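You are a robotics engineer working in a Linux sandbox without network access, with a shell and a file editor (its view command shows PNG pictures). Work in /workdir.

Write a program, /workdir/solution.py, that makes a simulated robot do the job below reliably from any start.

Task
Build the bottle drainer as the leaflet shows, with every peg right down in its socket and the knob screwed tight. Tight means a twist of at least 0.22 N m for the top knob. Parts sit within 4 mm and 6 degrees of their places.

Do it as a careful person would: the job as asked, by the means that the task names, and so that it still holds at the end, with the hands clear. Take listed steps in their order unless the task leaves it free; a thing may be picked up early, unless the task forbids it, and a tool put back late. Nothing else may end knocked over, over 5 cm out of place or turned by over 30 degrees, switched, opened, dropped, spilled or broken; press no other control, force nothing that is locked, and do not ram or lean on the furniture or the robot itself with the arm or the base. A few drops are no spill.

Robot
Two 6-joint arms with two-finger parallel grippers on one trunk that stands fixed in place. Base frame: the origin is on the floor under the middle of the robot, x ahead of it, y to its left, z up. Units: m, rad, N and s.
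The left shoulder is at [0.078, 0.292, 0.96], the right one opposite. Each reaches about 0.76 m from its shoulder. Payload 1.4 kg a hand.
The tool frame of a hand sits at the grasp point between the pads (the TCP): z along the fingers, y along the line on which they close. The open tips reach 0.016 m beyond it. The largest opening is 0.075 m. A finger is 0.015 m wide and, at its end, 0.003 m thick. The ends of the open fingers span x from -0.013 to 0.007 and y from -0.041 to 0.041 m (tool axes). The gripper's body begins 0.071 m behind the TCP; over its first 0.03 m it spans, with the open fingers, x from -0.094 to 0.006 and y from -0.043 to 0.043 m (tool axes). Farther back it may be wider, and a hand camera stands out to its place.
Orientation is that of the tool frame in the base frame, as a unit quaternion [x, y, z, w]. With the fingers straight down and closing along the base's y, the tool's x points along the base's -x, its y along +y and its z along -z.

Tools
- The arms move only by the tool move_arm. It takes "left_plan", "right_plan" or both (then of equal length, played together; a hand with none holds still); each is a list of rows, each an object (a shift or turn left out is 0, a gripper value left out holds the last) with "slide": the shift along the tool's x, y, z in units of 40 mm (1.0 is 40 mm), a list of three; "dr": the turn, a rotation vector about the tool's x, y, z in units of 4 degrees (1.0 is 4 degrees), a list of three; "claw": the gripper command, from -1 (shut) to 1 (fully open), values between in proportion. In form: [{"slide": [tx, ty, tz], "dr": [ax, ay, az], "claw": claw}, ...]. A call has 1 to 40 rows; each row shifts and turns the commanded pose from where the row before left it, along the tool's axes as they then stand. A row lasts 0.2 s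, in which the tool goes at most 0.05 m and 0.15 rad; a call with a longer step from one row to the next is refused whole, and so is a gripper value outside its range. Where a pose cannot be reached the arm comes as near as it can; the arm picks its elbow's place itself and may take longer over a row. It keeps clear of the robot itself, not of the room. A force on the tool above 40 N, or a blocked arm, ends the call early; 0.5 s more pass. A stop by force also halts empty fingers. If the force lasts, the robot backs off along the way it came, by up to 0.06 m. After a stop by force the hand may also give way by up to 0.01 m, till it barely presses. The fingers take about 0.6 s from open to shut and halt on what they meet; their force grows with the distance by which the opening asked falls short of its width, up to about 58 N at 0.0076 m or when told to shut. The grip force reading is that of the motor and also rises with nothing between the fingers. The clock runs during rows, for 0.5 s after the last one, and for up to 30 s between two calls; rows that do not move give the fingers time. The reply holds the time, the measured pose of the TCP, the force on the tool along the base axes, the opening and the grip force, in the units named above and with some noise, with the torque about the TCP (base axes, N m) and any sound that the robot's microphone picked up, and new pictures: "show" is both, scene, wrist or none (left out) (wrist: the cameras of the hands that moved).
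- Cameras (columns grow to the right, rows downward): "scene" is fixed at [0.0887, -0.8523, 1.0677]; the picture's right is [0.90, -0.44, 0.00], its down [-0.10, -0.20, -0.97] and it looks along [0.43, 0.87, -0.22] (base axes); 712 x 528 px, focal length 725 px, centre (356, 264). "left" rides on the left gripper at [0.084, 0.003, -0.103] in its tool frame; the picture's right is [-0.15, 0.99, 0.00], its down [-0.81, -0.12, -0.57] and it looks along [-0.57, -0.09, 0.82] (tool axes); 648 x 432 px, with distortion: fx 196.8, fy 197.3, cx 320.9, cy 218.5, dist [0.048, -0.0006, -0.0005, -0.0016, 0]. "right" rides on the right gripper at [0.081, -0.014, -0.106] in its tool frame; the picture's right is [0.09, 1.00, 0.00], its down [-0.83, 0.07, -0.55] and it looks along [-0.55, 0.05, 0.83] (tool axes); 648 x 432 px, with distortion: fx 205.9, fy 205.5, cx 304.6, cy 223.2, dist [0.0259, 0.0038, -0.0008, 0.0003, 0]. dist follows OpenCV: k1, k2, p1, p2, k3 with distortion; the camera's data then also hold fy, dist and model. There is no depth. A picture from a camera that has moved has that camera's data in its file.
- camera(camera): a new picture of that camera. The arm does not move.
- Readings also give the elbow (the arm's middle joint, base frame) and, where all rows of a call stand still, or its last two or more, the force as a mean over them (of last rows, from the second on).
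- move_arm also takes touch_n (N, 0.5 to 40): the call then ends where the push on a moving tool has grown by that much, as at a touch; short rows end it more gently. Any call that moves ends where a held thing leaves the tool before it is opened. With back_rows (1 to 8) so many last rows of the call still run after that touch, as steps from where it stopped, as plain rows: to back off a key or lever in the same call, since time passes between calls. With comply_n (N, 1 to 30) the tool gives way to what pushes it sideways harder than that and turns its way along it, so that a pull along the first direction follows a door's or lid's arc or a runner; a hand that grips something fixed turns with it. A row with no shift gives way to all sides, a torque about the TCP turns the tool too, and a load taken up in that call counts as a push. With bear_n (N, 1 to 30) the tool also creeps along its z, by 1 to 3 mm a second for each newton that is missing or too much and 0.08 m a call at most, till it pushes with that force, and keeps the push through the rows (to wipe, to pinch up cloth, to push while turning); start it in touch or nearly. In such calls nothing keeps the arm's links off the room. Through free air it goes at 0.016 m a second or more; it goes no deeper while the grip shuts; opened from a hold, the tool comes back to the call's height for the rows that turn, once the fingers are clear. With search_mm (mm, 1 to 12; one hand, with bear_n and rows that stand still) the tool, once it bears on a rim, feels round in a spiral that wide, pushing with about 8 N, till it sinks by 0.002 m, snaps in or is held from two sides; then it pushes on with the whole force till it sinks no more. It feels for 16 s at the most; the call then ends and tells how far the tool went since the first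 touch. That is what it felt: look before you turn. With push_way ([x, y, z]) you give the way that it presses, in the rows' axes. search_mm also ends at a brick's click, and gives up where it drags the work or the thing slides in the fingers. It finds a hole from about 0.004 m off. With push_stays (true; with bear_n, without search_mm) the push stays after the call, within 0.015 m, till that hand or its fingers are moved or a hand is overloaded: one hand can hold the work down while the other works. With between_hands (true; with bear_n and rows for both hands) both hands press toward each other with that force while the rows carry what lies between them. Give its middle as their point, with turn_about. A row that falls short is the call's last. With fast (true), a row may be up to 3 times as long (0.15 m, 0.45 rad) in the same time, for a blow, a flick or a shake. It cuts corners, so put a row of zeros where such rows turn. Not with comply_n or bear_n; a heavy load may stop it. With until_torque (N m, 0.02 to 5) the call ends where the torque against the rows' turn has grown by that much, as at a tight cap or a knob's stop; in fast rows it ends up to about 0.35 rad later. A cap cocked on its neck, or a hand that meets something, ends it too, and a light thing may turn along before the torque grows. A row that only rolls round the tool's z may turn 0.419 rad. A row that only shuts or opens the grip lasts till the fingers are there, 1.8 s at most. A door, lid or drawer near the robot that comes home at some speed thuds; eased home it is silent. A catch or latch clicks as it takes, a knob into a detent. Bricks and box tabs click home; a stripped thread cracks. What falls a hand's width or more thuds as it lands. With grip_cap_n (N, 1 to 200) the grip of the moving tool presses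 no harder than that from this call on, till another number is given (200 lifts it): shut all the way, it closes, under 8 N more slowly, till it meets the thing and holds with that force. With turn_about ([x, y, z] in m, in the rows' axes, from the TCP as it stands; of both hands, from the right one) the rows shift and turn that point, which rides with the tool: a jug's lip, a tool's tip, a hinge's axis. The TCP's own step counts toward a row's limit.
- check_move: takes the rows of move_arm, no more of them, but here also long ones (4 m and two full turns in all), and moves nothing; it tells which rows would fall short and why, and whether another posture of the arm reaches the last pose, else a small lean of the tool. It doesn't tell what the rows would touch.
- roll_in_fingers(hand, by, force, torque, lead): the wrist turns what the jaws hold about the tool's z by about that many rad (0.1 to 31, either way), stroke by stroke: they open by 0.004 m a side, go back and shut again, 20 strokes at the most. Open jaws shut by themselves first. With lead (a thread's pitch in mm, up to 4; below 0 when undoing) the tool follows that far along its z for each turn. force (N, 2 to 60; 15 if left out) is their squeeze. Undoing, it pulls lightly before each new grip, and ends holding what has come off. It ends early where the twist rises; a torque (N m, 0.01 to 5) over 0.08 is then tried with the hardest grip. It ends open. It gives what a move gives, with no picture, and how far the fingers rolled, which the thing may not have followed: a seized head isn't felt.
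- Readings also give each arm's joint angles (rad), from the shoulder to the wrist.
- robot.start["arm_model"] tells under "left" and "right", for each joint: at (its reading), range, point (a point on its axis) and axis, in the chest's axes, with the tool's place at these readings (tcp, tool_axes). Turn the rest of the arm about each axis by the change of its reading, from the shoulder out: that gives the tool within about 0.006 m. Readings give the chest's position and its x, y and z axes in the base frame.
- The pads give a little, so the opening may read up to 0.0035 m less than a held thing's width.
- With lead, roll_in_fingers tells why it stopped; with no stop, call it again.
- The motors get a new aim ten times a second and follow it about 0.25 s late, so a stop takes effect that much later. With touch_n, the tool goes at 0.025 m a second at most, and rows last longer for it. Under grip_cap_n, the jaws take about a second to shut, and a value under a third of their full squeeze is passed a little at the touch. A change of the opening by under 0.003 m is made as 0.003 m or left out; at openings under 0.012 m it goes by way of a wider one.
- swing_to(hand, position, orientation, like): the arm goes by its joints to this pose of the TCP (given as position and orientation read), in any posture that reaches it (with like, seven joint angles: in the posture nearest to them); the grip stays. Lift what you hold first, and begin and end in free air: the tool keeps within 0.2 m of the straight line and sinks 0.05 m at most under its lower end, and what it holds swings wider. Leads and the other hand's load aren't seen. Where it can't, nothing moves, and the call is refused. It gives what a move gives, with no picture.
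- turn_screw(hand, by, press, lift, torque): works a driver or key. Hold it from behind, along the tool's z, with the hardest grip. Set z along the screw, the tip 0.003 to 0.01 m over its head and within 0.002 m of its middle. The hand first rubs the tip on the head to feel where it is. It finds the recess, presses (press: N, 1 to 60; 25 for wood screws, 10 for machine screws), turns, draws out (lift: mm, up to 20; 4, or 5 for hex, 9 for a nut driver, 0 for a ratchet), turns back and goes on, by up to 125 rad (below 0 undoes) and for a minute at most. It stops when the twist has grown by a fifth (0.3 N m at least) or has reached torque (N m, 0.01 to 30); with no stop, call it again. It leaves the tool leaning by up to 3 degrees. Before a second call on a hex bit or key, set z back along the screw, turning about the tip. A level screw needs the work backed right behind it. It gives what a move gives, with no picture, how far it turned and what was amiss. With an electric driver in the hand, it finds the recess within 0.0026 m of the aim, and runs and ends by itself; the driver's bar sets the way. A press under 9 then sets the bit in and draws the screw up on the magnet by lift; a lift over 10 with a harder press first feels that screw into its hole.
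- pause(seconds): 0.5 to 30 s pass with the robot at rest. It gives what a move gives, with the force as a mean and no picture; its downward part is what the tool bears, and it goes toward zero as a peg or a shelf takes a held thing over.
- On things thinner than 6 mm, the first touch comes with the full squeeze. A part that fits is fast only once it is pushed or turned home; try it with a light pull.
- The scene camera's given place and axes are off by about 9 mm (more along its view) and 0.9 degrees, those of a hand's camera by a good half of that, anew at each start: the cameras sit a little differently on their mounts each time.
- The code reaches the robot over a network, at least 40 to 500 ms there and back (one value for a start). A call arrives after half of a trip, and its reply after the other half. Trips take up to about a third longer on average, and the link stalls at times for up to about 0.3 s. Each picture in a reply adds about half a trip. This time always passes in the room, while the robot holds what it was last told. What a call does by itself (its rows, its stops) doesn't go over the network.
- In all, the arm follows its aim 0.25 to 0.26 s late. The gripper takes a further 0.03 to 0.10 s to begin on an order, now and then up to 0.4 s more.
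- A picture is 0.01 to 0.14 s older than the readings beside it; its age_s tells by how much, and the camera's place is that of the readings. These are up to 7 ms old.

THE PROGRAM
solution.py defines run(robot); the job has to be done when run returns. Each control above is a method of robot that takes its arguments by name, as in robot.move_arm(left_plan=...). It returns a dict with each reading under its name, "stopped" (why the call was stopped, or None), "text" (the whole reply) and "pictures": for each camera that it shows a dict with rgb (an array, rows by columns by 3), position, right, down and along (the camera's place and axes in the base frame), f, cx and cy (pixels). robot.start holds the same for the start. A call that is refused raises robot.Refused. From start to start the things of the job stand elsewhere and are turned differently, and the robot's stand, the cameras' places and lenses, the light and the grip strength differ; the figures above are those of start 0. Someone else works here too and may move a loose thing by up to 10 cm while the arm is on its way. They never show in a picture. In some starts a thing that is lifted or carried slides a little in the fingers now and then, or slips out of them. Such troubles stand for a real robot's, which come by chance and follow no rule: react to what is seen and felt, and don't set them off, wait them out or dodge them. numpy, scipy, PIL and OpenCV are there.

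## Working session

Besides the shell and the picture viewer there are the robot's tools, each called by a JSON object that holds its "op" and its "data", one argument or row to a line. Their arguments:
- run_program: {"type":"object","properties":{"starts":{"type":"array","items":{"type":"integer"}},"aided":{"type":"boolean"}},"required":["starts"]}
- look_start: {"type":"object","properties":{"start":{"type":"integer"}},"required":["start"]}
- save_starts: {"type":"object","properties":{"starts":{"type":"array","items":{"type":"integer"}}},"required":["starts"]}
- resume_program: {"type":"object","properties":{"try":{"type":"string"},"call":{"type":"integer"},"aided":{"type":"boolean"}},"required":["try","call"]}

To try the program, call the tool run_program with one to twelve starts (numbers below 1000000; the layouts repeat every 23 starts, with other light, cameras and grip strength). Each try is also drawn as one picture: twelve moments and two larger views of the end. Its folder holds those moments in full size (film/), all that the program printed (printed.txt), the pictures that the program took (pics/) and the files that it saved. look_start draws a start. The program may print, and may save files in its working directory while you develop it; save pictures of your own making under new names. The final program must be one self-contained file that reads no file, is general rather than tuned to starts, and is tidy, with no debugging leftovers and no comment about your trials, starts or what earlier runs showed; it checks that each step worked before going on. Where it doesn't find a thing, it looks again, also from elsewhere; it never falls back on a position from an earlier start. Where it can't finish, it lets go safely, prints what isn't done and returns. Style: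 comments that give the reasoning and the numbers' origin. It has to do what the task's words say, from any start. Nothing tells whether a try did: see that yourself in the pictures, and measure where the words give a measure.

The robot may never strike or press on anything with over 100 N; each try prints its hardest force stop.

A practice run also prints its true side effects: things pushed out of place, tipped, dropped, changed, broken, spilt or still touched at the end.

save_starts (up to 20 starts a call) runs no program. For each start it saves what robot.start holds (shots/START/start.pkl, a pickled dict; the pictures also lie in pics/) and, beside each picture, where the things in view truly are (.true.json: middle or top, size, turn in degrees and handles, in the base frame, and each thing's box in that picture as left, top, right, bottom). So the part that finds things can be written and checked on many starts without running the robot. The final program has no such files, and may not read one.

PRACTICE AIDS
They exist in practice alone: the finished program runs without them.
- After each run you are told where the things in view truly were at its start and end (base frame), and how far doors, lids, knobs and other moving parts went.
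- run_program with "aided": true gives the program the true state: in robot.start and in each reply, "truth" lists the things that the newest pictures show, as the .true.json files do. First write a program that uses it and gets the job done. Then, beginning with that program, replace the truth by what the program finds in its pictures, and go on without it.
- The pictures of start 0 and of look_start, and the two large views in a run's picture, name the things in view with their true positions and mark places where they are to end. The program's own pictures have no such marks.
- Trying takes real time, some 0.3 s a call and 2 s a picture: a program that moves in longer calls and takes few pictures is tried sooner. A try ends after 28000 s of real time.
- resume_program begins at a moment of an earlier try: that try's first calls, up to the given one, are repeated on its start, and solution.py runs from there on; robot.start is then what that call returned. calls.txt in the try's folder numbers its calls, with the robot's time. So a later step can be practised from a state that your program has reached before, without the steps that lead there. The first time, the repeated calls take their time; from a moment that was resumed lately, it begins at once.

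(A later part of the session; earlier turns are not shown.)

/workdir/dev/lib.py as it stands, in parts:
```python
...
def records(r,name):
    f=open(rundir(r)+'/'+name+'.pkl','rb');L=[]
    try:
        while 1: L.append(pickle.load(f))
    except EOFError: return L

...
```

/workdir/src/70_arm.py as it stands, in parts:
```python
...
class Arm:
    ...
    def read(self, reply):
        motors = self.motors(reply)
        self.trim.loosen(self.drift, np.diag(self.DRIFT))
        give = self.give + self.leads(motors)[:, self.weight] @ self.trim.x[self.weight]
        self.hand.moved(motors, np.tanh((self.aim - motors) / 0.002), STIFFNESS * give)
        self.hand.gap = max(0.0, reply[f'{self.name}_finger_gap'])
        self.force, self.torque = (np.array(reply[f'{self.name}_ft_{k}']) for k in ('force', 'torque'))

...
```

{"op": "run_program", "data": {
  "starts": [41,42,46,47,48,49,50,51,52,53],
  "aided": true
}}

```text
start 41: the program ran to its end; ended at 1471 s after 694 calls; force stops 0; side effects: none; picture: runs/031_start41/film.png
truly, at the start (base frame, m): drip dish middle [0.543, -0.049, 0.817], turned -97.0 degrees; green hub middle [0.611, 0.169, 0.745], turned -11.0 degrees; red hub middle [0.753, -0.235, 0.745], turned 117.0 degrees; drainer peg middle [0.412, 0.195, 0.779], turned -10.0 degrees; drainer peg middle [0.46, 0.197, 0.779], turned -147.0 degrees; drainer peg middle [0.414, 0.151, 0.779], turned 75.0 degrees; drainer peg middle [0.462, 0.154, 0.779], turned -129.0 degrees; drainer peg middle [0.417, 0.108, 0.779], turned 157.0 degrees; drainer peg middle [0.465, 0.111, 0.779], turned -62.0 degrees; drainer peg middle [0.451, -0.197, 0.779], turned -170.0 degrees; drainer peg middle [0.494, -0.219, 0.779], turned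 -121.0 degrees; drainer peg middle [0.432, -0.236, 0.779], turned 80.0 degrees; drainer peg middle [0.474, -0.258, 0.779], turned 172.0 degrees; drainer peg middle [0.412, -0.274, 0.779], turned -149.0 degrees; drainer peg middle [0.455, -0.296, 0.779], turned 88.0 degrees; wooden spacer middle [0.627, -0.407, 0.745], turned 102.0 degrees
truly, at the end (base frame, m): drip dish middle [0.528, -0.026, 0.817], turned 19.0 degrees; green hub middle [0.528, -0.026, 0.774], turned 134.0 degrees; red hub middle [0.528, -0.026, 0.88], turned -43.0 degrees; drainer peg middle [0.584, -0.039, 0.908], turned -131.0 degrees; drainer peg middle [0.488, -0.068, 0.908], turned -148.0 degrees; drainer peg middle [0.473, -0.04, 0.803], turned -119.0 degrees; drainer peg middle [0.544, -0.081, 0.908], turned -158.0 degrees; drainer peg middle [0.512, -0.08, 0.803], turned -52.0 degrees; drainer peg middle [0.567, -0.067, 0.803], turned 61.0 degrees; drainer peg middle [0.583, -0.013, 0.803], turned -97.0 degrees; drainer peg middle [0.544, 0.028, 0.803], turned 50.0 degrees; drainer peg middle [0.512, 0.028, 0.909], turned 44.0 degrees; drainer peg middle [0.473, -0.013, 0.909], turned 55.0 degrees; drainer peg middle [0.489, 0.014, 0.803], turned 30.0 degrees; drainer peg middle [0.567, 0.015, 0.909], turned 40.0 degrees; wooden spacer middle [0.528, -0.026, 0.827], turned -22.0 degrees
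Trying to fit the spacer: the spacer may have slid in the fingers.
Trying to fit the knob: the knob may have slid in the fingers.
The drainer is built.

start 42: the program ran to its end; ended at 1510 s after 687 calls; force stops 0; side effects: none; picture: runs/031_start42/film.png
truly, at the start (base frame, m): drip dish middle [0.547, -0.051, 0.825], turned -116.0 degrees; green hub middle [0.704, 0.268, 0.749], turned 134.0 degrees; red hub middle [0.303, -0.108, 0.749], turned -139.0 degrees; drainer peg middle [0.54, 0.29, 0.785], turned -171.0 degrees; drainer peg middle [0.591, 0.281, 0.785], turned -65.0 degrees; drainer peg middle [0.532, 0.244, 0.785], turned 177.0 degrees; drainer peg middle [0.583, 0.236, 0.785], turned -57.0 degrees; drainer peg middle [0.524, 0.198, 0.785], turned 2.0 degrees; drainer peg middle [0.575, 0.19, 0.785], turned -20.0 degrees; drainer peg middle [0.409, -0.243, 0.785], turned 42.0 degrees; drainer peg middle [0.46, -0.235, 0.785], turned -66.0 degrees; drainer peg middle [0.415, -0.289, 0.785], turned 11.0 degrees; drainer peg middle [0.466, -0.281, 0.785], turned -66.0 degrees; drainer peg middle [0.422, -0.335, 0.785], turned -139.0 degrees; drainer peg middle [0.473, -0.327, 0.785], turned 179.0 degrees; wooden spacer middle [0.628, -0.369, 0.749], turned -68.0 degrees
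truly, at the end (base frame, m): drip dish middle [0.542, -0.053, 0.825], turned -12.0 degrees; green hub middle [0.542, -0.054, 0.78], turned -134.0 degrees; red hub middle [0.542, -0.053, 0.893], turned 48.0 degrees; drainer peg middle [0.484, -0.039, 0.811], turned -90.0 degrees; drainer peg middle [0.484, -0.072, 0.924], turned -122.0 degrees; drainer peg middle [0.559, -0.112, 0.811], turned -131.0 degrees; drainer peg middle [0.497, -0.012, 0.924], turned -96.0 degrees; drainer peg middle [0.5, -0.097, 0.811], turned 78.0 degrees; drainer peg middle [0.53, -0.114, 0.924], turned 134.0 degrees; drainer peg middle [0.585, -0.01, 0.811], turned 165.0 degrees; drainer peg middle [0.601, -0.068, 0.811], turned 48.0 degrees; drainer peg middle [0.526, 0.005, 0.811], turned -163.0 degrees; drainer peg middle [0.555, 0.006, 0.924], turned 141.0 degrees; drainer peg middle [0.6, -0.034, 0.924], turned 71.0 degrees; drainer peg middle [0.587, -0.094, 0.925], turned 52.0 degrees; wooden spacer middle [0.542, -0.054, 0.837], turned 111.0 degrees
Trying to fit the red hub: the red hub is not where it was.
The drainer is built.

start 46: the program ran to its end; ended at 1718 s after 819 calls; force stops 0; side effects: none; picture: runs/031_start46/film.png
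truly, at the start (base frame, m): drip dish middle [0.528, 0.068, 0.821], turned 103.0 degrees; green hub middle [0.663, 0.302, 0.745], turned 139.0 degrees; red hub middle [0.385, -0.205, 0.745], turned -156.0 degrees; drainer peg middle [0.457, 0.347, 0.781], turned 25.0 degrees; drainer peg middle [0.505, 0.364, 0.781], turned 122.0 degrees; drainer peg middle [0.472, 0.304, 0.781], turned -92.0 degrees; drainer peg middle [0.521, 0.321, 0.781], turned 155.0 degrees; drainer peg middle [0.488, 0.26, 0.781], turned -114.0 degrees; drainer peg middle [0.536, 0.277, 0.781], turned 56.0 degrees; drainer peg middle [0.503, -0.199, 0.781], turned 107.0 degrees; drainer peg middle [0.553, -0.21, 0.781], turned 155.0 degrees; drainer peg middle [0.494, -0.244, 0.781], turned -107.0 degrees; drainer peg middle [0.544, -0.255, 0.781], turned 65.0 degrees; drainer peg middle [0.484, -0.289, 0.781], turned 137.0 degrees; drainer peg middle [0.534, -0.3, 0.781], turned 88.0 degrees; wooden spacer middle [0.733, -0.239, 0.745], turned 170.0 degrees
truly, at the end (base frame, m): drip dish middle [0.527, 0.073, 0.821], turned -156.0 degrees; green hub middle [0.527, 0.073, 0.776], turned 144.0 degrees; red hub middle [0.527, 0.073, 0.889], turned 83.0 degrees; drainer peg middle [0.52, 0.013, 0.807], turned 89.0 degrees; drainer peg middle [0.564, 0.122, 0.919], turned -2.0 degrees; drainer peg middle [0.576, 0.037, 0.807], turned -45.0 degrees; drainer peg middle [0.588, 0.065, 0.919], turned 55.0 degrees; drainer peg middle [0.472, 0.049, 0.807], turned -39.0 degrees; drainer peg middle [0.502, 0.129, 0.919], turned -24.0 degrees; drainer peg middle [0.479, 0.108, 0.807], turned -38.0 degrees; drainer peg middle [0.551, 0.017, 0.919], turned 171.0 degrees; drainer peg middle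 [0.534, 0.132, 0.807], turned 112.0 degrees; drainer peg middle [0.491, 0.024, 0.92], turned 106.0 degrees; drainer peg middle [0.582, 0.097, 0.807], turned -94.0 degrees; drainer peg middle [0.466, 0.079, 0.919], turned 22.0 degrees; wooden spacer middle [0.527, 0.072, 0.832], turned 31.0 degrees
FAULT lift peg 2 P 15
Trying to fit peg 2 in the green hub: the peg slipped out of the fingers.
FAULT proud peg 3 P 26
Trying to fit peg 3 in the green hub: the peg was not right down.
FAULT lift knob 0 P 78
Trying to fit the knob: the knob slipped out of the fingers.
FAULT proud peg 9 P 161
Trying to fit peg 6 in the red hub: the peg did not go in.
The drainer is built.

start 47: the program ran to its end; ended at 1798 s after 742 calls; force stops 0; side effects: none; picture: runs/031_start47/film.png
truly, at the start (base frame, m): drip dish middle [0.518, -0.08, 0.823], turned -175.0 degrees; green hub middle [0.738, -0.171, 0.747], turned 77.0 degrees; red hub middle [0.708, 0.171, 0.747], turned 151.0 degrees; drainer peg middle [0.5, 0.217, 0.783], turned 154.0 degrees; drainer peg middle [0.551, 0.21, 0.783], turned -76.0 degrees; drainer peg middle [0.493, 0.172, 0.783], turned 173.0 degrees; drainer peg middle [0.544, 0.164, 0.783], turned 94.0 degrees; drainer peg middle [0.486, 0.126, 0.783], turned -8.0 degrees; drainer peg middle [0.537, 0.118, 0.783], turned 92.0 degrees; drainer peg middle [0.505, -0.33, 0.783], turned 147.0 degrees; drainer peg middle [0.491, -0.374, 0.783], turned 162.0 degrees; drainer peg middle [0.54, -0.39, 0.783], turned -81.0 degrees; drainer peg middle [0.477, -0.419, 0.783], turned 17.0 degrees; drainer peg middle [0.526, -0.434, 0.783], turned -61.0 degrees; wooden spacer middle [0.695, 0.285, 0.747], turned -108.0 degrees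; top knob middle [0.6, -0.415, 0.736], turned -110.0 degrees
truly, at the end (base frame, m): drip dish middle [0.511, -0.052, 0.823], turned -173.0 degrees; green hub middle [0.511, -0.052, 0.778], turned 66.0 degrees; red hub middle [0.512, -0.052, 0.891], turned -111.0 degrees; drainer peg middle [0.536, 0.003, 0.809], turned 141.0 degrees; drainer peg middle [0.569, -0.075, 0.921], turned 41.0 degrees; drainer peg middle [0.521, -0.113, 0.921], turned -50.0 degrees; drainer peg middle [0.463, -0.09, 0.921], turned -94.0 degrees; drainer peg middle [0.546, -0.101, 0.809], turned -34.0 degrees; drainer peg middle [0.454, -0.03, 0.922], turned 65.0 degrees; drainer peg middle [0.559, -0.014, 0.922], turned -95.0 degrees; drainer peg middle [0.571, -0.046, 0.809], turned -38.0 degrees; drainer peg middle [0.503, 0.008, 0.922], turned -16.0 degrees; drainer peg middle [0.476, -0.003, 0.809], turned -7.0 degrees; drainer peg middle [0.451, -0.058, 0.809], turned 60.0 degrees; drainer peg middle [0.486, -0.107, 0.809], turned -36.0 degrees; wooden spacer middle [0.512, -0.051, 0.834], turned -59.0 degrees
FAULT mid peg 2 P 16
Trying to fit peg 2 in the green hub: left the tool.
FAULT slide peg 4 P 34
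Trying to fit peg 4 in the green hub: the peg has missed its socket.
Trying to fit peg 4 in the green hub: the peg did not go in.
FAULT slide spacer 0 P 67
Trying to fit the spacer: the spacer may have slid in the fingers.
Trying to fit the knob: the knob may have slid in the fingers.
The drainer is built.

start 48: the program ran to its end; ended at 1614 s after 758 calls; force stops 0; side effects: none; picture: runs/031_start48/film.png
truly, at the start (base frame, m): drip dish middle [0.556, 0.007, 0.829], turned -116.0 degrees; green hub middle [0.638, -0.206, 0.749], turned 43.0 degrees; red hub middle [0.648, 0.182, 0.749], turned -68.0 degrees; drainer peg middle [0.433, 0.295, 0.787], turned -148.0 degrees; drainer peg middle [0.487, 0.294, 0.787], turned 114.0 degrees; drainer peg middle [0.432, 0.247, 0.787], turned -175.0 degrees; drainer peg middle [0.486, 0.246, 0.787], turned 117.0 degrees; drainer peg middle [0.431, 0.198, 0.787], turned 33.0 degrees; drainer peg middle [0.485, 0.197, 0.787], turned 51.0 degrees; drainer peg middle [0.456, -0.17, 0.787], turned 16.0 degrees; drainer peg middle [0.506, -0.19, 0.787], turned -23.0 degrees; drainer peg middle [0.438, -0.215, 0.787], turned -133.0 degrees; drainer peg middle [0.489, -0.235, 0.787], turned 2.0 degrees; drainer peg middle [0.421, -0.26, 0.787], turned 99.0 degrees; drainer peg middle [0.471, -0.28, 0.787], turned 19.0 degrees; wooden spacer middle [0.723, -0.314, 0.749], turned 106.0 degrees
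truly, at the end (base frame, m): drip dish middle [0.551, 0.004, 0.829], turned -35.0 degrees; green hub middle [0.551, 0.004, 0.781], turned 85.0 degrees; red hub middle [0.55, 0.005, 0.9], turned 85.0 degrees; drainer peg middle [0.498, 0.04, 0.813], turned -84.0 degrees; drainer peg middle [0.493, -0.023, 0.813], turned -163.0 degrees; drainer peg middle [0.615, -0.001, 0.931], turned -19.0 degrees; drainer peg middle [0.578, -0.054, 0.931], turned -60.0 degrees; drainer peg middle [0.461, -0.005, 0.751], turned 87.0 degrees; drainer peg middle [0.486, 0.01, 0.932], turned 20.0 degrees; drainer peg middle [0.603, -0.032, 0.814], turned 75.0 degrees; drainer peg middle [0.545, -0.059, 0.814], turned 50.0 degrees; drainer peg middle [0.586, 0.056, 0.932], turned 45.0 degrees; drainer peg middle [0.556, 0.067, 0.813], turned -149.0 degrees; drainer peg middle [0.524, 0.062, 0.932], turned -46.0 degrees; drainer peg middle [0.608, 0.031, 0.814], turned 138.0 degrees; wooden spacer middle [0.551, 0.004, 0.84], turned -43.0 degrees
FAULT far peg 5 P 34
Trying to fit peg 5 in the green hub: left the tool.
Trying to fit peg 5 in the green hub: the peg is not where it was.
FAULT slide knob 0 P 78
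Trying to fit the knob: the knob may have slid in the fingers.
Trying to fit peg 6 in the red hub: no hand can bring the peg to its seat.
Trying to fit peg 6 in the red hub: no hand can bring the peg to its seat.
Trying to fit peg 6 in the red hub: no hand can bring the peg to its seat.
Trying to fit peg 6 in the red hub: no hand can bring the peg to its seat.
Trying to fit peg 6 in the red hub: no hand can bring the peg to its seat.
Trying to fit peg 6 in the red hub: no hand can bring the peg to its seat.
Trying to fit peg 6 in the red hub: no hand can bring the peg to its seat.
Trying to fit peg 6 in the red hub: no hand can bring the peg to its seat.
Trying to fit peg 6 in the red hub: no hand can bring the peg to its seat.
Trying to fit peg 6 in the red hub: no hand can bring the peg to its seat.
Trying to fit peg 6 in the red hub: no hand can bring the peg to its seat.
Trying to fit peg 6 in the red hub: no hand can bring the peg to its seat.
Not done: fit peg 6 in the red hub; look over the red hub; get every peg of the red hub right down

start 49: the program ran to its end; ended at 1811 s after 732 calls; force stops 0; side effects: none; picture: runs/031_start49/film.png
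truly, at the start (base frame, m): drip dish middle [0.462, -0.093, 0.822], turned -29.0 degrees; green hub middle [0.539, 0.405, 0.749], turned 17.0 degrees; red hub middle [0.695, -0.3, 0.749], turned 17.0 degrees; drainer peg middle [0.435, 0.206, 0.784], turned 72.0 degrees; drainer peg middle [0.481, 0.224, 0.784], turned 140.0 degrees; drainer peg middle [0.452, 0.164, 0.784], turned 176.0 degrees; drainer peg middle [0.498, 0.183, 0.784], turned 176.0 degrees; drainer peg middle [0.469, 0.123, 0.784], turned 138.0 degrees; drainer peg middle [0.514, 0.141, 0.784], turned -71.0 degrees; drainer peg middle [0.435, -0.316, 0.784], turned 149.0 degrees; drainer peg middle [0.469, -0.281, 0.784], turned 38.0 degrees; drainer peg middle [0.468, -0.347, 0.784], turned 172.0 degrees; drainer peg middle [0.502, -0.311, 0.784], turned -96.0 degrees; drainer peg middle [0.5, -0.378, 0.784], turned 8.0 degrees; drainer peg middle [0.534, -0.342, 0.784], turned 86.0 degrees; wooden spacer middle [0.62, 0.268, 0.749], turned -124.0 degrees
truly, at the end (base frame, m): drip dish middle [0.455, -0.083, 0.822], turned 30.0 degrees; green hub middle [0.454, -0.083, 0.779], turned 29.0 degrees; red hub middle [0.455, -0.083, 0.888], turned 89.0 degrees; drainer peg middle [0.505, -0.055, 0.809], turned 95.0 degrees; drainer peg middle [0.396, -0.082, 0.917], turned 87.0 degrees; drainer peg middle [0.404, -0.053, 0.808], turned -102.0 degrees; drainer peg middle [0.424, -0.134, 0.917], turned -16.0 degrees; drainer peg middle [0.404, -0.111, 0.809], turned -156.0 degrees; drainer peg middle [0.455, -0.025, 0.808], turned -47.0 degrees; drainer peg middle [0.426, -0.032, 0.917], turned 81.0 degrees; drainer peg middle [0.484, -0.033, 0.917], turned 142.0 degrees; drainer peg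 middle [0.513, -0.084, 0.917], turned 23.0 degrees; drainer peg middle [0.483, -0.134, 0.917], turned 146.0 degrees; drainer peg middle [0.453, -0.141, 0.809], turned 129.0 degrees; drainer peg middle [0.504, -0.113, 0.808], turned 166.0 degrees; wooden spacer middle [0.454, -0.083, 0.833], turned -110.0 degrees
FAULT seat peg 2 P 16
Trying to fit peg 2 in the green hub: the peg slipped out of the fingers.
Trying to fit peg 2 in the green hub: the peg is not in its seat.
The drainer is built.

start 50: the program ran to its end; ended at 1747 s after 778 calls; force stops 0; side effects: none; picture: runs/031_start50/film.png
truly, at the start (base frame, m): drip dish middle [0.527, -0.038, 0.812], turned -177.0 degrees; green hub middle [0.632, 0.203, 0.742], turned 110.0 degrees; red hub middle [0.478, -0.244, 0.742], turned -137.0 degrees; drainer peg middle [0.45, 0.266, 0.775], turned 96.0 degrees; drainer peg middle [0.492, 0.288, 0.775], turned 151.0 degrees; drainer peg middle [0.47, 0.228, 0.775], turned 158.0 degrees; drainer peg middle [0.512, 0.25, 0.775], turned -18.0 degrees; drainer peg middle [0.491, 0.19, 0.775], turned 143.0 degrees; drainer peg middle [0.533, 0.212, 0.775], turned 123.0 degrees; drainer peg middle [0.287, -0.221, 0.775], turned 60.0 degrees; drainer peg middle [0.335, -0.223, 0.775], turned -155.0 degrees; drainer peg middle [0.285, -0.264, 0.775], turned -47.0 degrees; drainer peg middle [0.333, -0.266, 0.775], turned -19.0 degrees; drainer peg middle [0.283, -0.307, 0.775], turned 18.0 degrees; drainer peg middle [0.331, -0.309, 0.775], turned 149.0 degrees; wooden spacer middle [0.535, -0.44, 0.742], turned 101.0 degrees
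truly, at the end (base frame, m): drip dish middle [0.521, -0.041, 0.812], turned 164.0 degrees; green hub middle [0.52, -0.041, 0.77], turned 104.0 degrees; red hub middle [0.52, -0.041, 0.876], turned -16.0 degrees; drainer peg middle [0.505, -0.096, 0.903], turned -120.0 degrees; drainer peg middle [0.465, -0.055, 0.904], turned 107.0 degrees; drainer peg middle [0.56, -0.082, 0.904], turned 2.0 degrees; drainer peg middle [0.481, 0.0, 0.904], turned -78.0 degrees; drainer peg middle [0.507, 0.013, 0.799], turned 146.0 degrees; drainer peg middle [0.467, -0.025, 0.799], turned 103.0 degrees; drainer peg middle [0.561, -0.002, 0.799], turned 81.0 degrees; drainer peg middle [0.48, -0.08, 0.799], turned 131.0 degrees; drainer peg middle [0.575, -0.027, 0.904], turned 104.0 degrees; drainer peg middle [0.574, -0.056, 0.799], turned 97.0 degrees; drainer peg middle [0.536, 0.013, 0.904], turned 167.0 degrees; drainer peg middle [0.534, -0.095, 0.799], turned -57.0 degrees; wooden spacer middle [0.52, -0.041, 0.823], turned -37.0 degrees
FAULT far spacer 0 P 59
Trying to fit the spacer: left the tool.
Trying to fit the spacer: the spacer couldn't be fitted as it sat in the fingers.
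FAULT slide red hub 0 P 80
FAULT lift peg 8 P 144
Trying to fit peg 2 in the red hub: the peg slipped out of the fingers.
The drainer is built.

start 51: the program ran to its end; ended at 1514 s after 725 calls; force stops 0; side effects: none; picture: runs/031_start51/film.png
truly, at the start (base frame, m): drip dish middle [0.501, -0.036, 0.817], turned -97.0 degrees; green hub middle [0.661, -0.255, 0.742], turned 87.0 degrees; red hub middle [0.614, 0.155, 0.742], turned 56.0 degrees; drainer peg middle [0.383, 0.245, 0.778], turned -1.0 degrees; drainer peg middle [0.434, 0.254, 0.778], turned -85.0 degrees; drainer peg middle [0.392, 0.2, 0.778], turned 34.0 degrees; drainer peg middle [0.442, 0.209, 0.778], turned 74.0 degrees; drainer peg middle [0.4, 0.154, 0.778], turned 109.0 degrees; drainer peg middle [0.45, 0.163, 0.778], turned 148.0 degrees; drainer peg middle [0.374, -0.274, 0.778], turned 54.0 degrees; drainer peg middle [0.425, -0.281, 0.778], turned 173.0 degrees; drainer peg middle [0.367, -0.319, 0.778], turned 156.0 degrees; drainer peg middle [0.418, -0.327, 0.778], turned -56.0 degrees; drainer peg middle [0.361, -0.364, 0.778], turned 86.0 degrees; drainer peg middle [0.411, -0.372, 0.778], turned 155.0 degrees; wooden spacer middle [0.468, 0.112, 0.742], turned -105.0 degrees
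truly, at the end (base frame, m): drip dish middle [0.498, -0.034, 0.817], turned 56.0 degrees; green hub middle [0.498, -0.034, 0.773], turned -63.0 degrees; red hub middle [0.498, -0.034, 0.885], turned -64.0 degrees; drainer peg middle [0.494, -0.095, 0.915], turned -39.0 degrees; drainer peg middle [0.552, -0.007, 0.915], turned 125.0 degrees; drainer peg middle [0.443, -0.061, 0.915], turned 2.0 degrees; drainer peg middle [0.549, -0.067, 0.915], turned -81.0 degrees; drainer peg middle [0.466, -0.084, 0.803], turned -50.0 degrees; drainer peg middle [0.438, -0.03, 0.803], turned -15.0 degrees; drainer peg middle [0.525, -0.088, 0.803], turned -98.0 degrees; drainer peg middle [0.471, 0.019, 0.803], turned 28.0 degrees; drainer peg middle [0.501, 0.026, 0.915], turned -131.0 degrees; drainer peg middle [0.558, -0.037, 0.803], turned -90.0 degrees; drainer peg middle [0.448, -0.001, 0.915], turned 55.0 degrees; wooden spacer middle [0.499, -0.034, 0.829], turned 175.0 degrees; top knob middle [0.498, -0.034, 0.93], turned 24.0 degrees
FAULT lift green hub 0 P 4
Trying to fit the green hub: the green hub slipped out of the fingers.
Trying to fit peg 1 in the green hub: there is no clear way for the arm.
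Trying to fit the knob: the knob may have slid in the fingers.
FAULT mid peg 11 P 140
Trying to fit peg 5 in the red hub: left the tool.
Trying to fit peg 5 in the red hub: the peg did not go in.
Trying to fit peg 5 in the red hub: the peg did not go in.
The drainer is built.

start 52: the program ran to its end; ended at 1530 s after 731 calls; force stops 0; side effects: bt peg10 on the floor; picture: runs/031_start52/film.png
truly, at the start (base frame, m): drip dish middle [0.501, -0.002, 0.827], turned -105.0 degrees; green hub middle [0.644, 0.201, 0.753], turned 130.0 degrees; red hub middle [0.729, -0.056, 0.753], turned -105.0 degrees; drainer peg middle [0.485, 0.291, 0.788], turned -56.0 degrees; drainer peg middle [0.534, 0.282, 0.788], turned 149.0 degrees; drainer peg middle [0.477, 0.246, 0.788], turned -60.0 degrees; drainer peg middle [0.526, 0.237, 0.788], turned -161.0 degrees; drainer peg middle [0.469, 0.202, 0.788], turned 90.0 degrees; drainer peg middle [0.518, 0.193, 0.788], turned 33.0 degrees; drainer peg middle [0.393, -0.199, 0.788], turned -133.0 degrees; drainer peg middle [0.443, -0.202, 0.788], turned -86.0 degrees; drainer peg middle [0.391, -0.244, 0.788], turned -96.0 degrees; drainer peg middle [0.441, -0.247, 0.788], turned -107.0 degrees; drainer peg middle [0.388, -0.289, 0.788], turned -7.0 degrees; drainer peg middle [0.438, -0.292, 0.788], turned 137.0 degrees; wooden spacer middle [0.398, 0.219, 0.753], turned 15.0 degrees
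truly, at the end (base frame, m): drip dish middle [0.5, -0.002, 0.827], turned 23.0 degrees; green hub middle [0.5, -0.002, 0.783], turned -157.0 degrees; red hub middle [0.499, -0.002, 0.893], turned 83.0 degrees; drainer peg middle [0.559, -0.01, 0.922], turned 111.0 degrees; drainer peg middle [0.446, -0.025, 0.813], turned -84.0 degrees; drainer peg middle [0.523, -0.057, 0.922], turned 168.0 degrees; drainer peg middle [0.547, -0.037, 0.813], turned -89.0 degrees; drainer peg middle [0.44, 0.006, 0.922], turned -47.0 degrees; drainer peg middle [0.493, -0.06, 0.813], turned 147.0 degrees; drainer peg middle [0.476, 0.052, 0.923], turned 154.0 degrees; drainer peg middle [0.535, 0.045, 0.923], turned 137.0 degrees; drainer peg middle [0.453, 0.033, 0.813], turned 107.0 degrees; drainer peg middle [0.139, -0.879, 0.012], turned -157.0 degrees; drainer peg middle [0.507, 0.056, 0.813], turned 146.0 degrees; drainer peg middle [0.554, 0.021, 0.813], turned -88.0 degrees; wooden spacer middle [0.5, -0.002, 0.838], turned -147.0 degrees
FAULT slide green hub 0 P 4
Trying to fit the spacer: the spacer may have slid in the fingers.
FAULT seat peg 9 P 130
Trying to fit peg 3 in the red hub: the peg slipped out of the fingers.
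Trying to fit peg 3 in the red hub: the peg is not in its seat.
Trying to fit peg 6 in the red hub: no hand can bring the peg to its seat.
Trying to fit peg 6 in the red hub: no hand can bring the peg to its seat.
Trying to fit peg 6 in the red hub: no hand can bring the peg to its seat.
Trying to fit peg 6 in the red hub: no hand can bring the peg to its seat.
Trying to fit peg 6 in the red hub: no hand can bring the peg to its seat.
Trying to fit peg 6 in the red hub: no hand can bring the peg to its seat.
Trying to fit peg 6 in the red hub: no hand can bring the peg to its seat.
Trying to fit peg 6 in the red hub: no hand can bring the peg to its seat.
Trying to fit peg 6 in the red hub: no hand can bring the peg to its seat.
Trying to fit peg 6 in the red hub: no hand can bring the peg to its seat.
Trying to fit peg 6 in the red hub: no hand can bring the peg to its seat.
Trying to fit peg 6 in the red hub: no hand can bring the peg to its seat.
Not done: fit peg 6 in the red hub; look over the red hub; get every peg of the red hub right down

start 53: the program ran to its end; ended at 1844 s after 862 calls; force stops 0; side effects: none; picture: runs/031_start53/film.png
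truly, at the start (base frame, m): drip dish middle [0.7, -0.118, 0.818], turned 80.0 degrees; green hub middle [0.694, 0.306, 0.741], turned 167.0 degrees; red hub middle [0.498, -0.428, 0.741], turned 151.0 degrees; drainer peg middle [0.551, 0.234, 0.777], turned -106.0 degrees; drainer peg middle [0.603, 0.232, 0.777], turned 52.0 degrees; drainer peg middle [0.549, 0.188, 0.777], turned -101.0 degrees; drainer peg middle [0.601, 0.186, 0.777], turned -157.0 degrees; drainer peg middle [0.548, 0.141, 0.777], turned 148.0 degrees; drainer peg middle [0.599, 0.14, 0.777], turned -108.0 degrees; drainer peg middle [0.44, -0.202, 0.777], turned -120.0 degrees; drainer peg middle [0.488, -0.183, 0.777], turned 126.0 degrees; drainer peg middle [0.458, -0.246, 0.777], turned -109.0 degrees; drainer peg middle [0.506, -0.226, 0.777], turned -104.0 degrees; drainer peg middle [0.475, -0.289, 0.777], turned -58.0 degrees; drainer peg middle [0.523, -0.27, 0.777], turned 42.0 degrees; wooden spacer middle [0.472, 0.056, 0.741], turned -64.0 degrees
truly, at the end (base frame, m): drip dish middle [0.542, 0.007, 0.818], turned 68.0 degrees; green hub middle [0.542, 0.007, 0.772], turned -172.0 degrees; red hub middle [0.542, 0.007, 0.886], turned -52.0 degrees; drainer peg middle [0.505, 0.055, 0.803], turned -133.0 degrees; drainer peg middle [0.55, -0.055, 0.916], turned -114.0 degrees; drainer peg middle [0.482, -0.001, 0.803], turned -133.0 degrees; drainer peg middle [0.485, 0.031, 0.916], turned -171.0 degrees; drainer peg middle [0.564, 0.063, 0.803], turned 144.0 degrees; drainer peg middle [0.494, -0.031, 0.916], turned -121.0 degrees; drainer peg middle [0.598, -0.016, 0.917], turned 98.0 degrees; drainer peg middle [0.519, -0.049, 0.803], turned 118.0 degrees; drainer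 peg middle [0.534, 0.067, 0.917], turned 80.0 degrees; drainer peg middle [0.59, 0.044, 0.917], turned -165.0 degrees; drainer peg middle [0.601, 0.016, 0.803], turned 113.0 degrees; wooden spacer middle [0.543, 0.006, 0.829], turned -75.0 degrees; top knob middle [0.542, 0.007, 0.932], turned -72.0 degrees
FAULT proud peg 6 P 54
Trying to fit peg 6 in the green hub: the peg was not right down.
FAULT mid spacer 0 P 70
Trying to fit the spacer: left the tool.
Trying to fit the knob: the knob may have slid in the fingers.
FAULT far peg 12 P 196
Trying to fit peg 6 in the red hub: there is no clear way for the arm.
The drainer is built.
```

```bash
cd /workdir/dev; ls ../runs | tail -14; cat t33.py; python t33.py 031; grep -v -E "^LAG|cand |vs truth|likeliest" ../runs/031_start46/dbg.txt | grep -A8 "FAULT proud peg 9" | cut -c1-200
```

```text
027_start55
027_start56
027_start57
028_start24
031_start41
031_start42
031_start46
031_start47
031_start48
031_start49
031_start50
031_start51
031_start52
031_start53
# true proudness of the pegs at the end of runs
exec(open('lib.py').read())
import os
for d in sorted(glob.glob('/workdir/runs/'+sys.argv[1]+'_*')):
    r=os.path.basename(d).replace('start','');C=records(r,'calls');best={}
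    T=[x['truth'] for n,x in C if x.get('truth')][-1]
    dish=[t for t in T if 'dish' in t['name']]
    if not dish: continue
    sc=(dish[0]['size'][0]+dish[0]['size'][2])/.435
    hubs=[t for t in T if 'hub' in t['name']];out=[]
    for t in T:
        if 'drainer peg' in t['name']:
            e=[]
            for h in hubs:
                v=np.array(t['centre'])-h['centre'];rr=norm(v[:2])-(.04145+.0295*np.sin(35*DEG))*sc;z=v[2]+.0275*sc-(.0334+.0295*np.cos(35*DEG))*sc
                e.append(np.array([rr*np.sin(35*DEG)+z*np.cos(35*DEG),rr*np.cos(35*DEG)-z*np.sin(35*DEG)]))
            out.append(min(e,key=norm)[0])
    print(r,(np.sort(out)*1e3).round(1))
031_41 [-0.  -0.   0.1  0.2  0.2  0.2  0.3  0.3  0.4  0.4  0.4  0.5]
031_42 [-0.1  0.   0.2  0.2  0.3  0.5  0.6  0.6  0.6  0.8  1.2  1.3]
031_46 [-0.1 -0.1 -0.1  0.2  0.2  0.2  0.2  0.2  0.3  0.5  0.7  0.7]
031_47 [-0.   0.1  0.1  0.1  0.1  0.1  0.2  0.2  0.2  0.3  0.3  1.1]
031_48 [-35.3  -0.6  -0.5  -0.2   0.2   0.2   0.3   0.3   0.4   0.6   0.7   0.7]
031_49 [-0.7 -0.5 -0.5 -0.4 -0.4 -0.4 -0.2 -0.1  0.   0.3  0.4  0.4]
031_50 [-0.8 -0.3 -0.2 -0.1 -0.1 -0.1  0.   0.2  0.2  0.2  0.3  0.6]
031_51 [-0.7 -0.6 -0.4 -0.4 -0.3 -0.3 -0.2 -0.1 -0.1  0.1  0.3  0.4]
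031_52 [-145.8   -0.3   -0.2   -0.2   -0.1   -0.1   -0.1   -0.    -0.    -0.     0.2    0.3]
031_53 [-0.5 -0.4 -0.2 -0.1  0.   0.   0.   0.   0.   0.   0.   0.3]
FAULT proud peg 9 P 161
P162 c676 t1411 left release<fill<persist [-0.1 -0.2  0.1] dis 0.65/769 gre 0.71/235 red 0.58/406 spa 0.84/27 kno 0.55/45 rac 0.93/16 peg 0.76/27 peg 0.82/67 peg 0.23/73 peg 0.79/6 peg 0.73/31 peg 0.8
   proud -0.5 0.88 73 0.7
done fit peg 3 in the red hub 1414.7
   costs [np.float64(inf), np.float64(0.8), np.float64(4.0)] ('right', 25)
P163 c680 t1426 right confirm<grasp<take [-0.3  0.2 -0.3] dis 0.66/221 gre 0.56/128 rac 0.82/296 peg 0.68/35 peg 0.61/43 z 0.7187 s 1.028
P164 c682 t1429 right confirm<close_in<grasp [0.1 0.3 0. ] dis 0.72/102 rac 0.83/360 peg 0.76/25 z 0.7187 s 1.028
   at grasp [ 1.3  1.2 -0.9]
   shut 0.0118 0.0134
```

```bash
cd /workdir/dev; grep -v -E "^LAG|cand |vs truth|likeliest" ../runs/031_start48/dbg.txt | grep -A60 "FAULT far peg 5" | cut -c1-200
```

```text
FAULT far peg 5 P 34
TROUBLE fit peg 5 in the green hub left the tool P 34 c 184 enter<fill<persist
P35 c188 t399 left look_at<seek<track_down [0.2 0.4 0.2] dis 0.67/575 gre 0.64/350 red 0.63/256 spa 0.63/37 rac 0.83/337 rac 0.93/143 peg 0.72/51 peg 0.74/50 peg 0.79/30 peg 0.69/38 z 0.7202 s 1.080
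P36 c190 t403 left look_at<seek<track_down [ 0.1 -0.1 -0.2] dis 0.72/758 gre 0.71/465 red 0.63/165 kno 0.57/22 rac 0.83/315 peg 0.87/80 peg 0.81/31 peg 0.81/55 peg 0.70/42 z 0.7202 s 1.079
P37 c192 t409 left look_at<seek<track_down [-0.3 -0.2  0.3] dis 0.64/504 gre 0.60/267 red 0.71/386 spa 0.60/30 rac 0.71/161 rac 0.82/100 peg 0.66/44 peg 0.63/24 peg 0.81/41 z 0.7202 s 1.079
   fallen 3 2.16 [0.526 0.107 0.762] [-0.186  0.894  0.407]
   fallen fit 0.79 43 [0.529 0.109 0.759] [-0.151  0.971  0.446]
   costs [np.float64(3.2), np.float64(inf)] ('right', 100)
   better place [0.21 0.   0.12 0.   0.11 0.12 0.11 0.05 0.05 0.   0.  ]
   swing plan dish -30 [0. 0. 0.] left 0.2 1 45
P38 c194 t418 left confirm<grasp<shove [-0.2  0.1  0.1] dis 0.81/407 gre 0.78/203 spa 0.74/49 rac 0.85/70 peg 0.87/72 peg 0.82/48 z 0.7202 s 1.079
P39 c196 t420 left confirm<close_in<grasp [ 0.  -0.4  0.1] dis 0.78/631 gre 0.74/420 red 0.73/7 spa 0.66/49 rac 0.87/78 peg 0.86/92 peg 0.79/33 peg 0.83/92 z 0.7202 s 1.079
   at grasp [-0.6 -1.2 -1.1]
   shut 0.017 0.0173
   walk 3 -4.0 8.2 [-4.1 -4.   0.6] [ 8.6 -1.3 -5.6] 0.32 0.0
   walk 2 1.2 8.4 [-2.3  5.9 -1.7] [-12.    2.   -8.7] 0.23 0.0
   walk 1 -3.1 7.8 [-1.1 -6.6 -0.1] [ 6.7 -0.6 -7.5] 0.54 0.0
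   walk 1 10.6 9.9 [-10.9  -0.7  -1.3] [-11.4  -0.3  -7.5] 0.03 0.0
   walk 1 -2.1 9.5 [-2.4 -2.8  0.8] [13.6 -1.3 -5.9] 0.09 0.0
   walk 1 2.2 10.0 [-2.3  0.6 -1.6] [-13.3   2.5  -8.2] 0.09 0.0
P40 c206 t441 left let_go<shove<plan [-0.1 -0.3  0.1] dis 0.76/641 gre 0.74/429 rac 0.77/251 peg 0.69/92 peg 0.84/35 peg 0.88/92 z 0.7202 s 1.079
   turned 0 [0.55  0.003]
   costs [np.float64(2.0), np.float64(inf)] ('right', 100)
   better place [0. 0. 0. 0. 0. 0. 0. 0. 0. 0. 0.]
   second try 19 False [246.653   0.659] [266.489   0.714]
P41 c211 t466 right confirm<grasp<take [-1.1  0.5  0.1] dis 0.54/65 red 0.68/113 kno 0.91/7 rac 0.63/204 peg 0.18/21 peg 0.95/5 peg! 0.10/100 z 0.7202 s 1.079
TROUBLE fit peg 5 in the green hub the peg is not where it was P 41 c 211 confirm<grasp<take<fetch<fill<persist
P42 c215 t484 left look_at<seek<track_down [0.  0.2 0.1] dis 0.65/562 gre 0.64/340 red 0.59/242 spa 0.63/36 rac 0.81/337 rac 0.91/163 peg 0.77/52 peg 0.67/32 peg 0.81/42 peg 0.62/38 z 0.7201 s 1.079
P43 c217 t488 left look_at<seek<track_down [-0.1  0.4  0.1] dis 0.70/778 gre 0.68/483 red 0.58/190 kno 0.60/18 rac 0.84/324 peg 0.86/70 peg 0.56/39 peg 0.83/50 peg 0.69/48 z 0.7201 s 1.079
P44 c219 t493 left look_at<seek<track_down [-0.2  0.1  0.1] dis 0.65/496 gre 0.63/266 red 0.71/367 spa 0.57/30 rac 0.69/127 rac 0.81/109 peg 0.55/15 peg 0.71/40 peg 0.82/22 peg 0.83/39 z 0.7201 s 1.08
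   fallen 3 2.1 [0.544 0.106 0.78 ] [ 0.103 -0.81  -0.578]
   fallen fit 0.39 38 [0.541 0.106 0.779] [-0.057  0.919  0.563]
P45 c221 t498 left look_at<seek<track_down [-0.1 -0.1 -0.1] dis 0.67/607 gre 0.64/387 red 0.63/287 spa 0.64/39 rac 0.82/328 rac 0.90/108 peg 0.84/55 peg 0.84/31 peg 0.78/40 peg 0.67/42 z 0.7201 s 1.08
   fallen 4 2.17 [0.574 0.109 0.759] [-0.828 -0.519  0.214]
   fallen fit 0.55 59 [0.575 0.105 0.76 ] [-0.826 -0.643  0.265]
   way knob 1.5 1.5
   way red hub 0.5 0.5
   way spacer 0.5 0.5
   costs [np.float64(4.2), np.float64(0.8)] ('right', 25)
P46 c224 t513 right confirm<grasp<take [-0.1 -0.5 -0.3] dis 0.66/487 gre 0.63/320 spa 0.76/43 rac 0.88/408 peg 0.74/9 peg 0.78/55 z 0.7201 s 1.079
P47 c226 t517 right confirm<close_in<grasp [-0.  -0.1 -0.5] dis 0.65/350 gre 0.60/241 spa 0.67/30 rac 0.84/488 peg 0.58/39 z 0.7202 s 1.079
   at grasp [ 1.4  0.4 -0.6]
   shut 0.0129 0.014
P48 c229 t521 right watch<watch<lift [ 0.1 -0.7  0.4] dis 0.65/536 gre 0.62/349 red 0.44/3 spa 0.95/8 rac 0.87/333 peg 0.74/17 peg 0.82/79 peg 0.69/56 z 0.7202 s 1.079
   in hand [43.7 -0.2 97.6] [-0.421  0.    -0.907] x [-0.  -0.2 -0.   0.2 -0.2 -0. ] gap 0.0129
   second try 1 False [65.479  0.819] [73.753  0.886]
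P49 c231 t526 right watch<watch<enter [-0.1  0.  -0.4] dis 0.71/802 gre 0.73/561 red 0.37/80 spa 0.83/70 rac 0.85/12 rac 0.68/68 peg 0.79/63 peg 0.87/79 peg 0.88/62 peg 0.89/73 peg 0.86/58 peg! 0.19/2
   in hand [43.5  0.1 97.7] [-0.419 -0.003 -0.908] x [-0.2  0.1  0.1 -2.3 -2.9  1.8] gap 0.0129
   second try 1 False [68.86   0.866] [77.639  0.937]
   at 30 [ 0.  -0.4 29.3]
   tip 0.0
P50 c233 t529 right watch<watch<enter [-0.3 -0.1 -0.2] dis 0.69/839 gre 0.72/557 red 0.39/70 spa 0.79/52 kno 0.78/6 rac 0.89/11 rac 0.61/86 peg 0.78/75 peg 0.85/79 peg 0.82/51 peg 0.87/76 peg 0.85/59 
   in hand [43.8  0.2 97.6] [-0.421 -0.003 -0.907] x [ 0.   0.2 -0.  -2.7 -0.3  2. ] gap 0.0129
   second try 1 False [67.81   0.849] [76.254  0.918]
   at 10 [-0.6  0.   9.8]
   near [-1.6 -0.2  5.4]
   near [-0.7  0.4  4.7]
   near [-0.5 -0.1  1.8]
   in [-2.7  1.5 -0.2] [ 0.5 -0.2  0.2] [0.  0.1 2. ]
   in [-1.6  0.4 -2.9] [ 0.2 -0.1  0. ] [ 0.  -0.4  0.3]
   in [-0.5 -0.7 -5.4] [-0.1  0.   0.2] [-2.1 -0.6  1.1]
```

```bash
cd /workdir/dev; python m.py 031_48 36,37,38,41,44,45 2>&1 || cat m.py; python - <<'E'
exec(open('lib.py').read())
C=records('031_48','calls');last=None
for i,(n,x) in enumerate(C):
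    L=[(t['centre'],t.get('tilt'),t.get('yaw')) for t in x.get('truth') or [] if t.get('tilt',0)>40 and t['centre'][2]<.78]
    if L and L!=last: print(i,L);last=L
E
grep -E "fallen|costs" ../runs/031_start48/dbg.txt | tail -22 | cut -c1-150
```

```text
Traceback (most recent call last):
  File "/workdir/dev/m.py", line 7, in <module>
    elif x!='c': ns.append(int(x))
                           ~~~^^^
ValueError: invalid literal for int() with base 10: '36,37,38,41,44,45'
# m.py run n n n ... [c] : montage of overlays (c: centre crop)
import sys,cv2,numpy as np,glob
run=glob.glob('/workdir/runs/'+sys.argv[1].replace('_','_start'))[0]
a=sys.argv[2:];crop='c' in a;ns=[]
for x in a:
    if '-' in x: ns+=range(int(x.split('-')[0]),int(x.split('-')[1])+1)
    elif x!='c': ns.append(int(x))
ims=[cv2.imread(f'{run}/o{n:03d}.jpg') for n in ns];ims=[i for i in ims if i is not None]
if crop: ims=[np.vstack([i[:32,:480],i[180:648,246:726]]) for i in ims];n=min(4,len(ims))
elif len(ims)>2: ims=[cv2.resize(i,(648,432),interpolation=cv2.INTER_AREA) for i in ims];n=3 if len(ims)!=4 else 2
else: n=len(ims)
while len(ims)%n: ims.append(ims[0]*0)
cv2.imwrite('/workdir/dev/a.jpg',np.vstack([np.hstack(ims[i:i+n]) for i in range(0,len(ims),n)]))
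183 [([0.534, 0.096, 0.752], 76, 8.0)]
198 [([0.525, 0.094, 0.752], 75, -2.0)]
199 [([0.56, 0.102, 0.752], 75, -10.0)]
200 [([0.558, 0.088, 0.752], 75, -20.0)]
201 [([0.571, 0.091, 0.752], 75, -23.0)]
202 [([0.561, 0.091, 0.752], 75, -23.0)]
203 [([0.578, 0.092, 0.752], 75, -22.0)]
256 [([0.577, 0.071, 0.752], 75, -31.0)]
257 [([0.602, 0.084, 0.752], 75, -40.0)]
258 [([0.599, 0.061, 0.752], 75, -49.0)]
259 [([0.626, 0.064, 0.752], 75, -59.0)]
260 [([0.619, 0.036, 0.752], 75, -69.0)]
261 [([0.647, 0.035, 0.752], 75, -81.0)]
552 [([0.66, 0.023, 0.752], 75, -98.0)]
678 [([0.652, 0.026, 0.752], 75, -106.0)]
679 [([0.65, -0.01, 0.752], 75, -115.0)]
680 [([0.639, -0.008, 0.752], 75, -124.0)]
681 [([0.634, -0.036, 0.752], 75, -132.0)]
682 [([0.627, -0.026, 0.752], 75, -141.0)]
683 [([0.616, -0.057, 0.752], 75, -150.0)]
684 [([0.601, -0.049, 0.752], 75, -158.0)]
685 [([0.593, -0.071, 0.752], 75, -167.0)]
686 [([0.577, -0.055, 0.752], 75, -175.0)]
687 [([0.563, -0.079, 0.752], 75, 176.0)]
697 [([0.519, -0.104, 0.752], 75, 163.0)]
698 [([0.517, -0.087, 0.752], 76, 155.0)]
700 [([0.518, -0.073, 0.751], 76, 148.0)]
701 [([0.472, -0.088, 0.751], 76, 132.0)]
702 [([0.471, -0.066, 0.751], 76, 124.0)]
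704 [([0.476, -0.045, 0.751], 76, 117.0)]
705 [([0.45, -0.049, 0.751], 76, 107.0)]
706 [([0.462, -0.02, 0.751], 76, 97.0)]
707 [([0.445, -0.02, 0.751], 76, 88.0)]
708 [([0.449, -0.012, 0.751], 76, 85.0)]
709 [([0.448, -0.013, 0.751], 76, 86.0)]
710 [([0.461, -0.005, 0.751], 76, 87.0)]
   costs [np.float64(1.9)] ('left', 50)
   costs [np.float64(inf), np.float64(2.7), np.float64(0.2), np.float64(0.1), np.float64(0.6), np.float64(1.4)] ('left', 25)
   costs [np.float64(inf), np.float64(2.7), np.float64(0.4), np.float64(0.6), np.float64(1.4)] ('left', 20)
   costs [np.float64(inf), np.float64(2.7), np.float64(0.6), np.float64(1.4)] ('right', 15)
   costs [np.float64(inf), np.float64(3.0), np.float64(1.0)] ('right', 45)
   costs [np.float64(inf), np.float64(3.0)] ('left', 65)
   costs [np.float64(1.7), np.float64(5.7)] ('right', 50)
   costs [np.float64(0.1), np.float64(1.2)] ('left', 20)
   fallen 3 2.35 [0.855 0.089 0.795] [-0.939  0.11   0.324]
   fallen fit 0.62 23 [0.86  0.09  0.803] [-0.993  0.345  0.248]
   costs [inf] None
   costs [inf] None
   costs [inf] None
   costs [inf] None
   costs [inf] None
   costs [inf] None
   costs [inf] None
   costs [inf] None
   costs [inf] None
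   costs [inf] None
   costs [inf] None
   costs [inf] None
```

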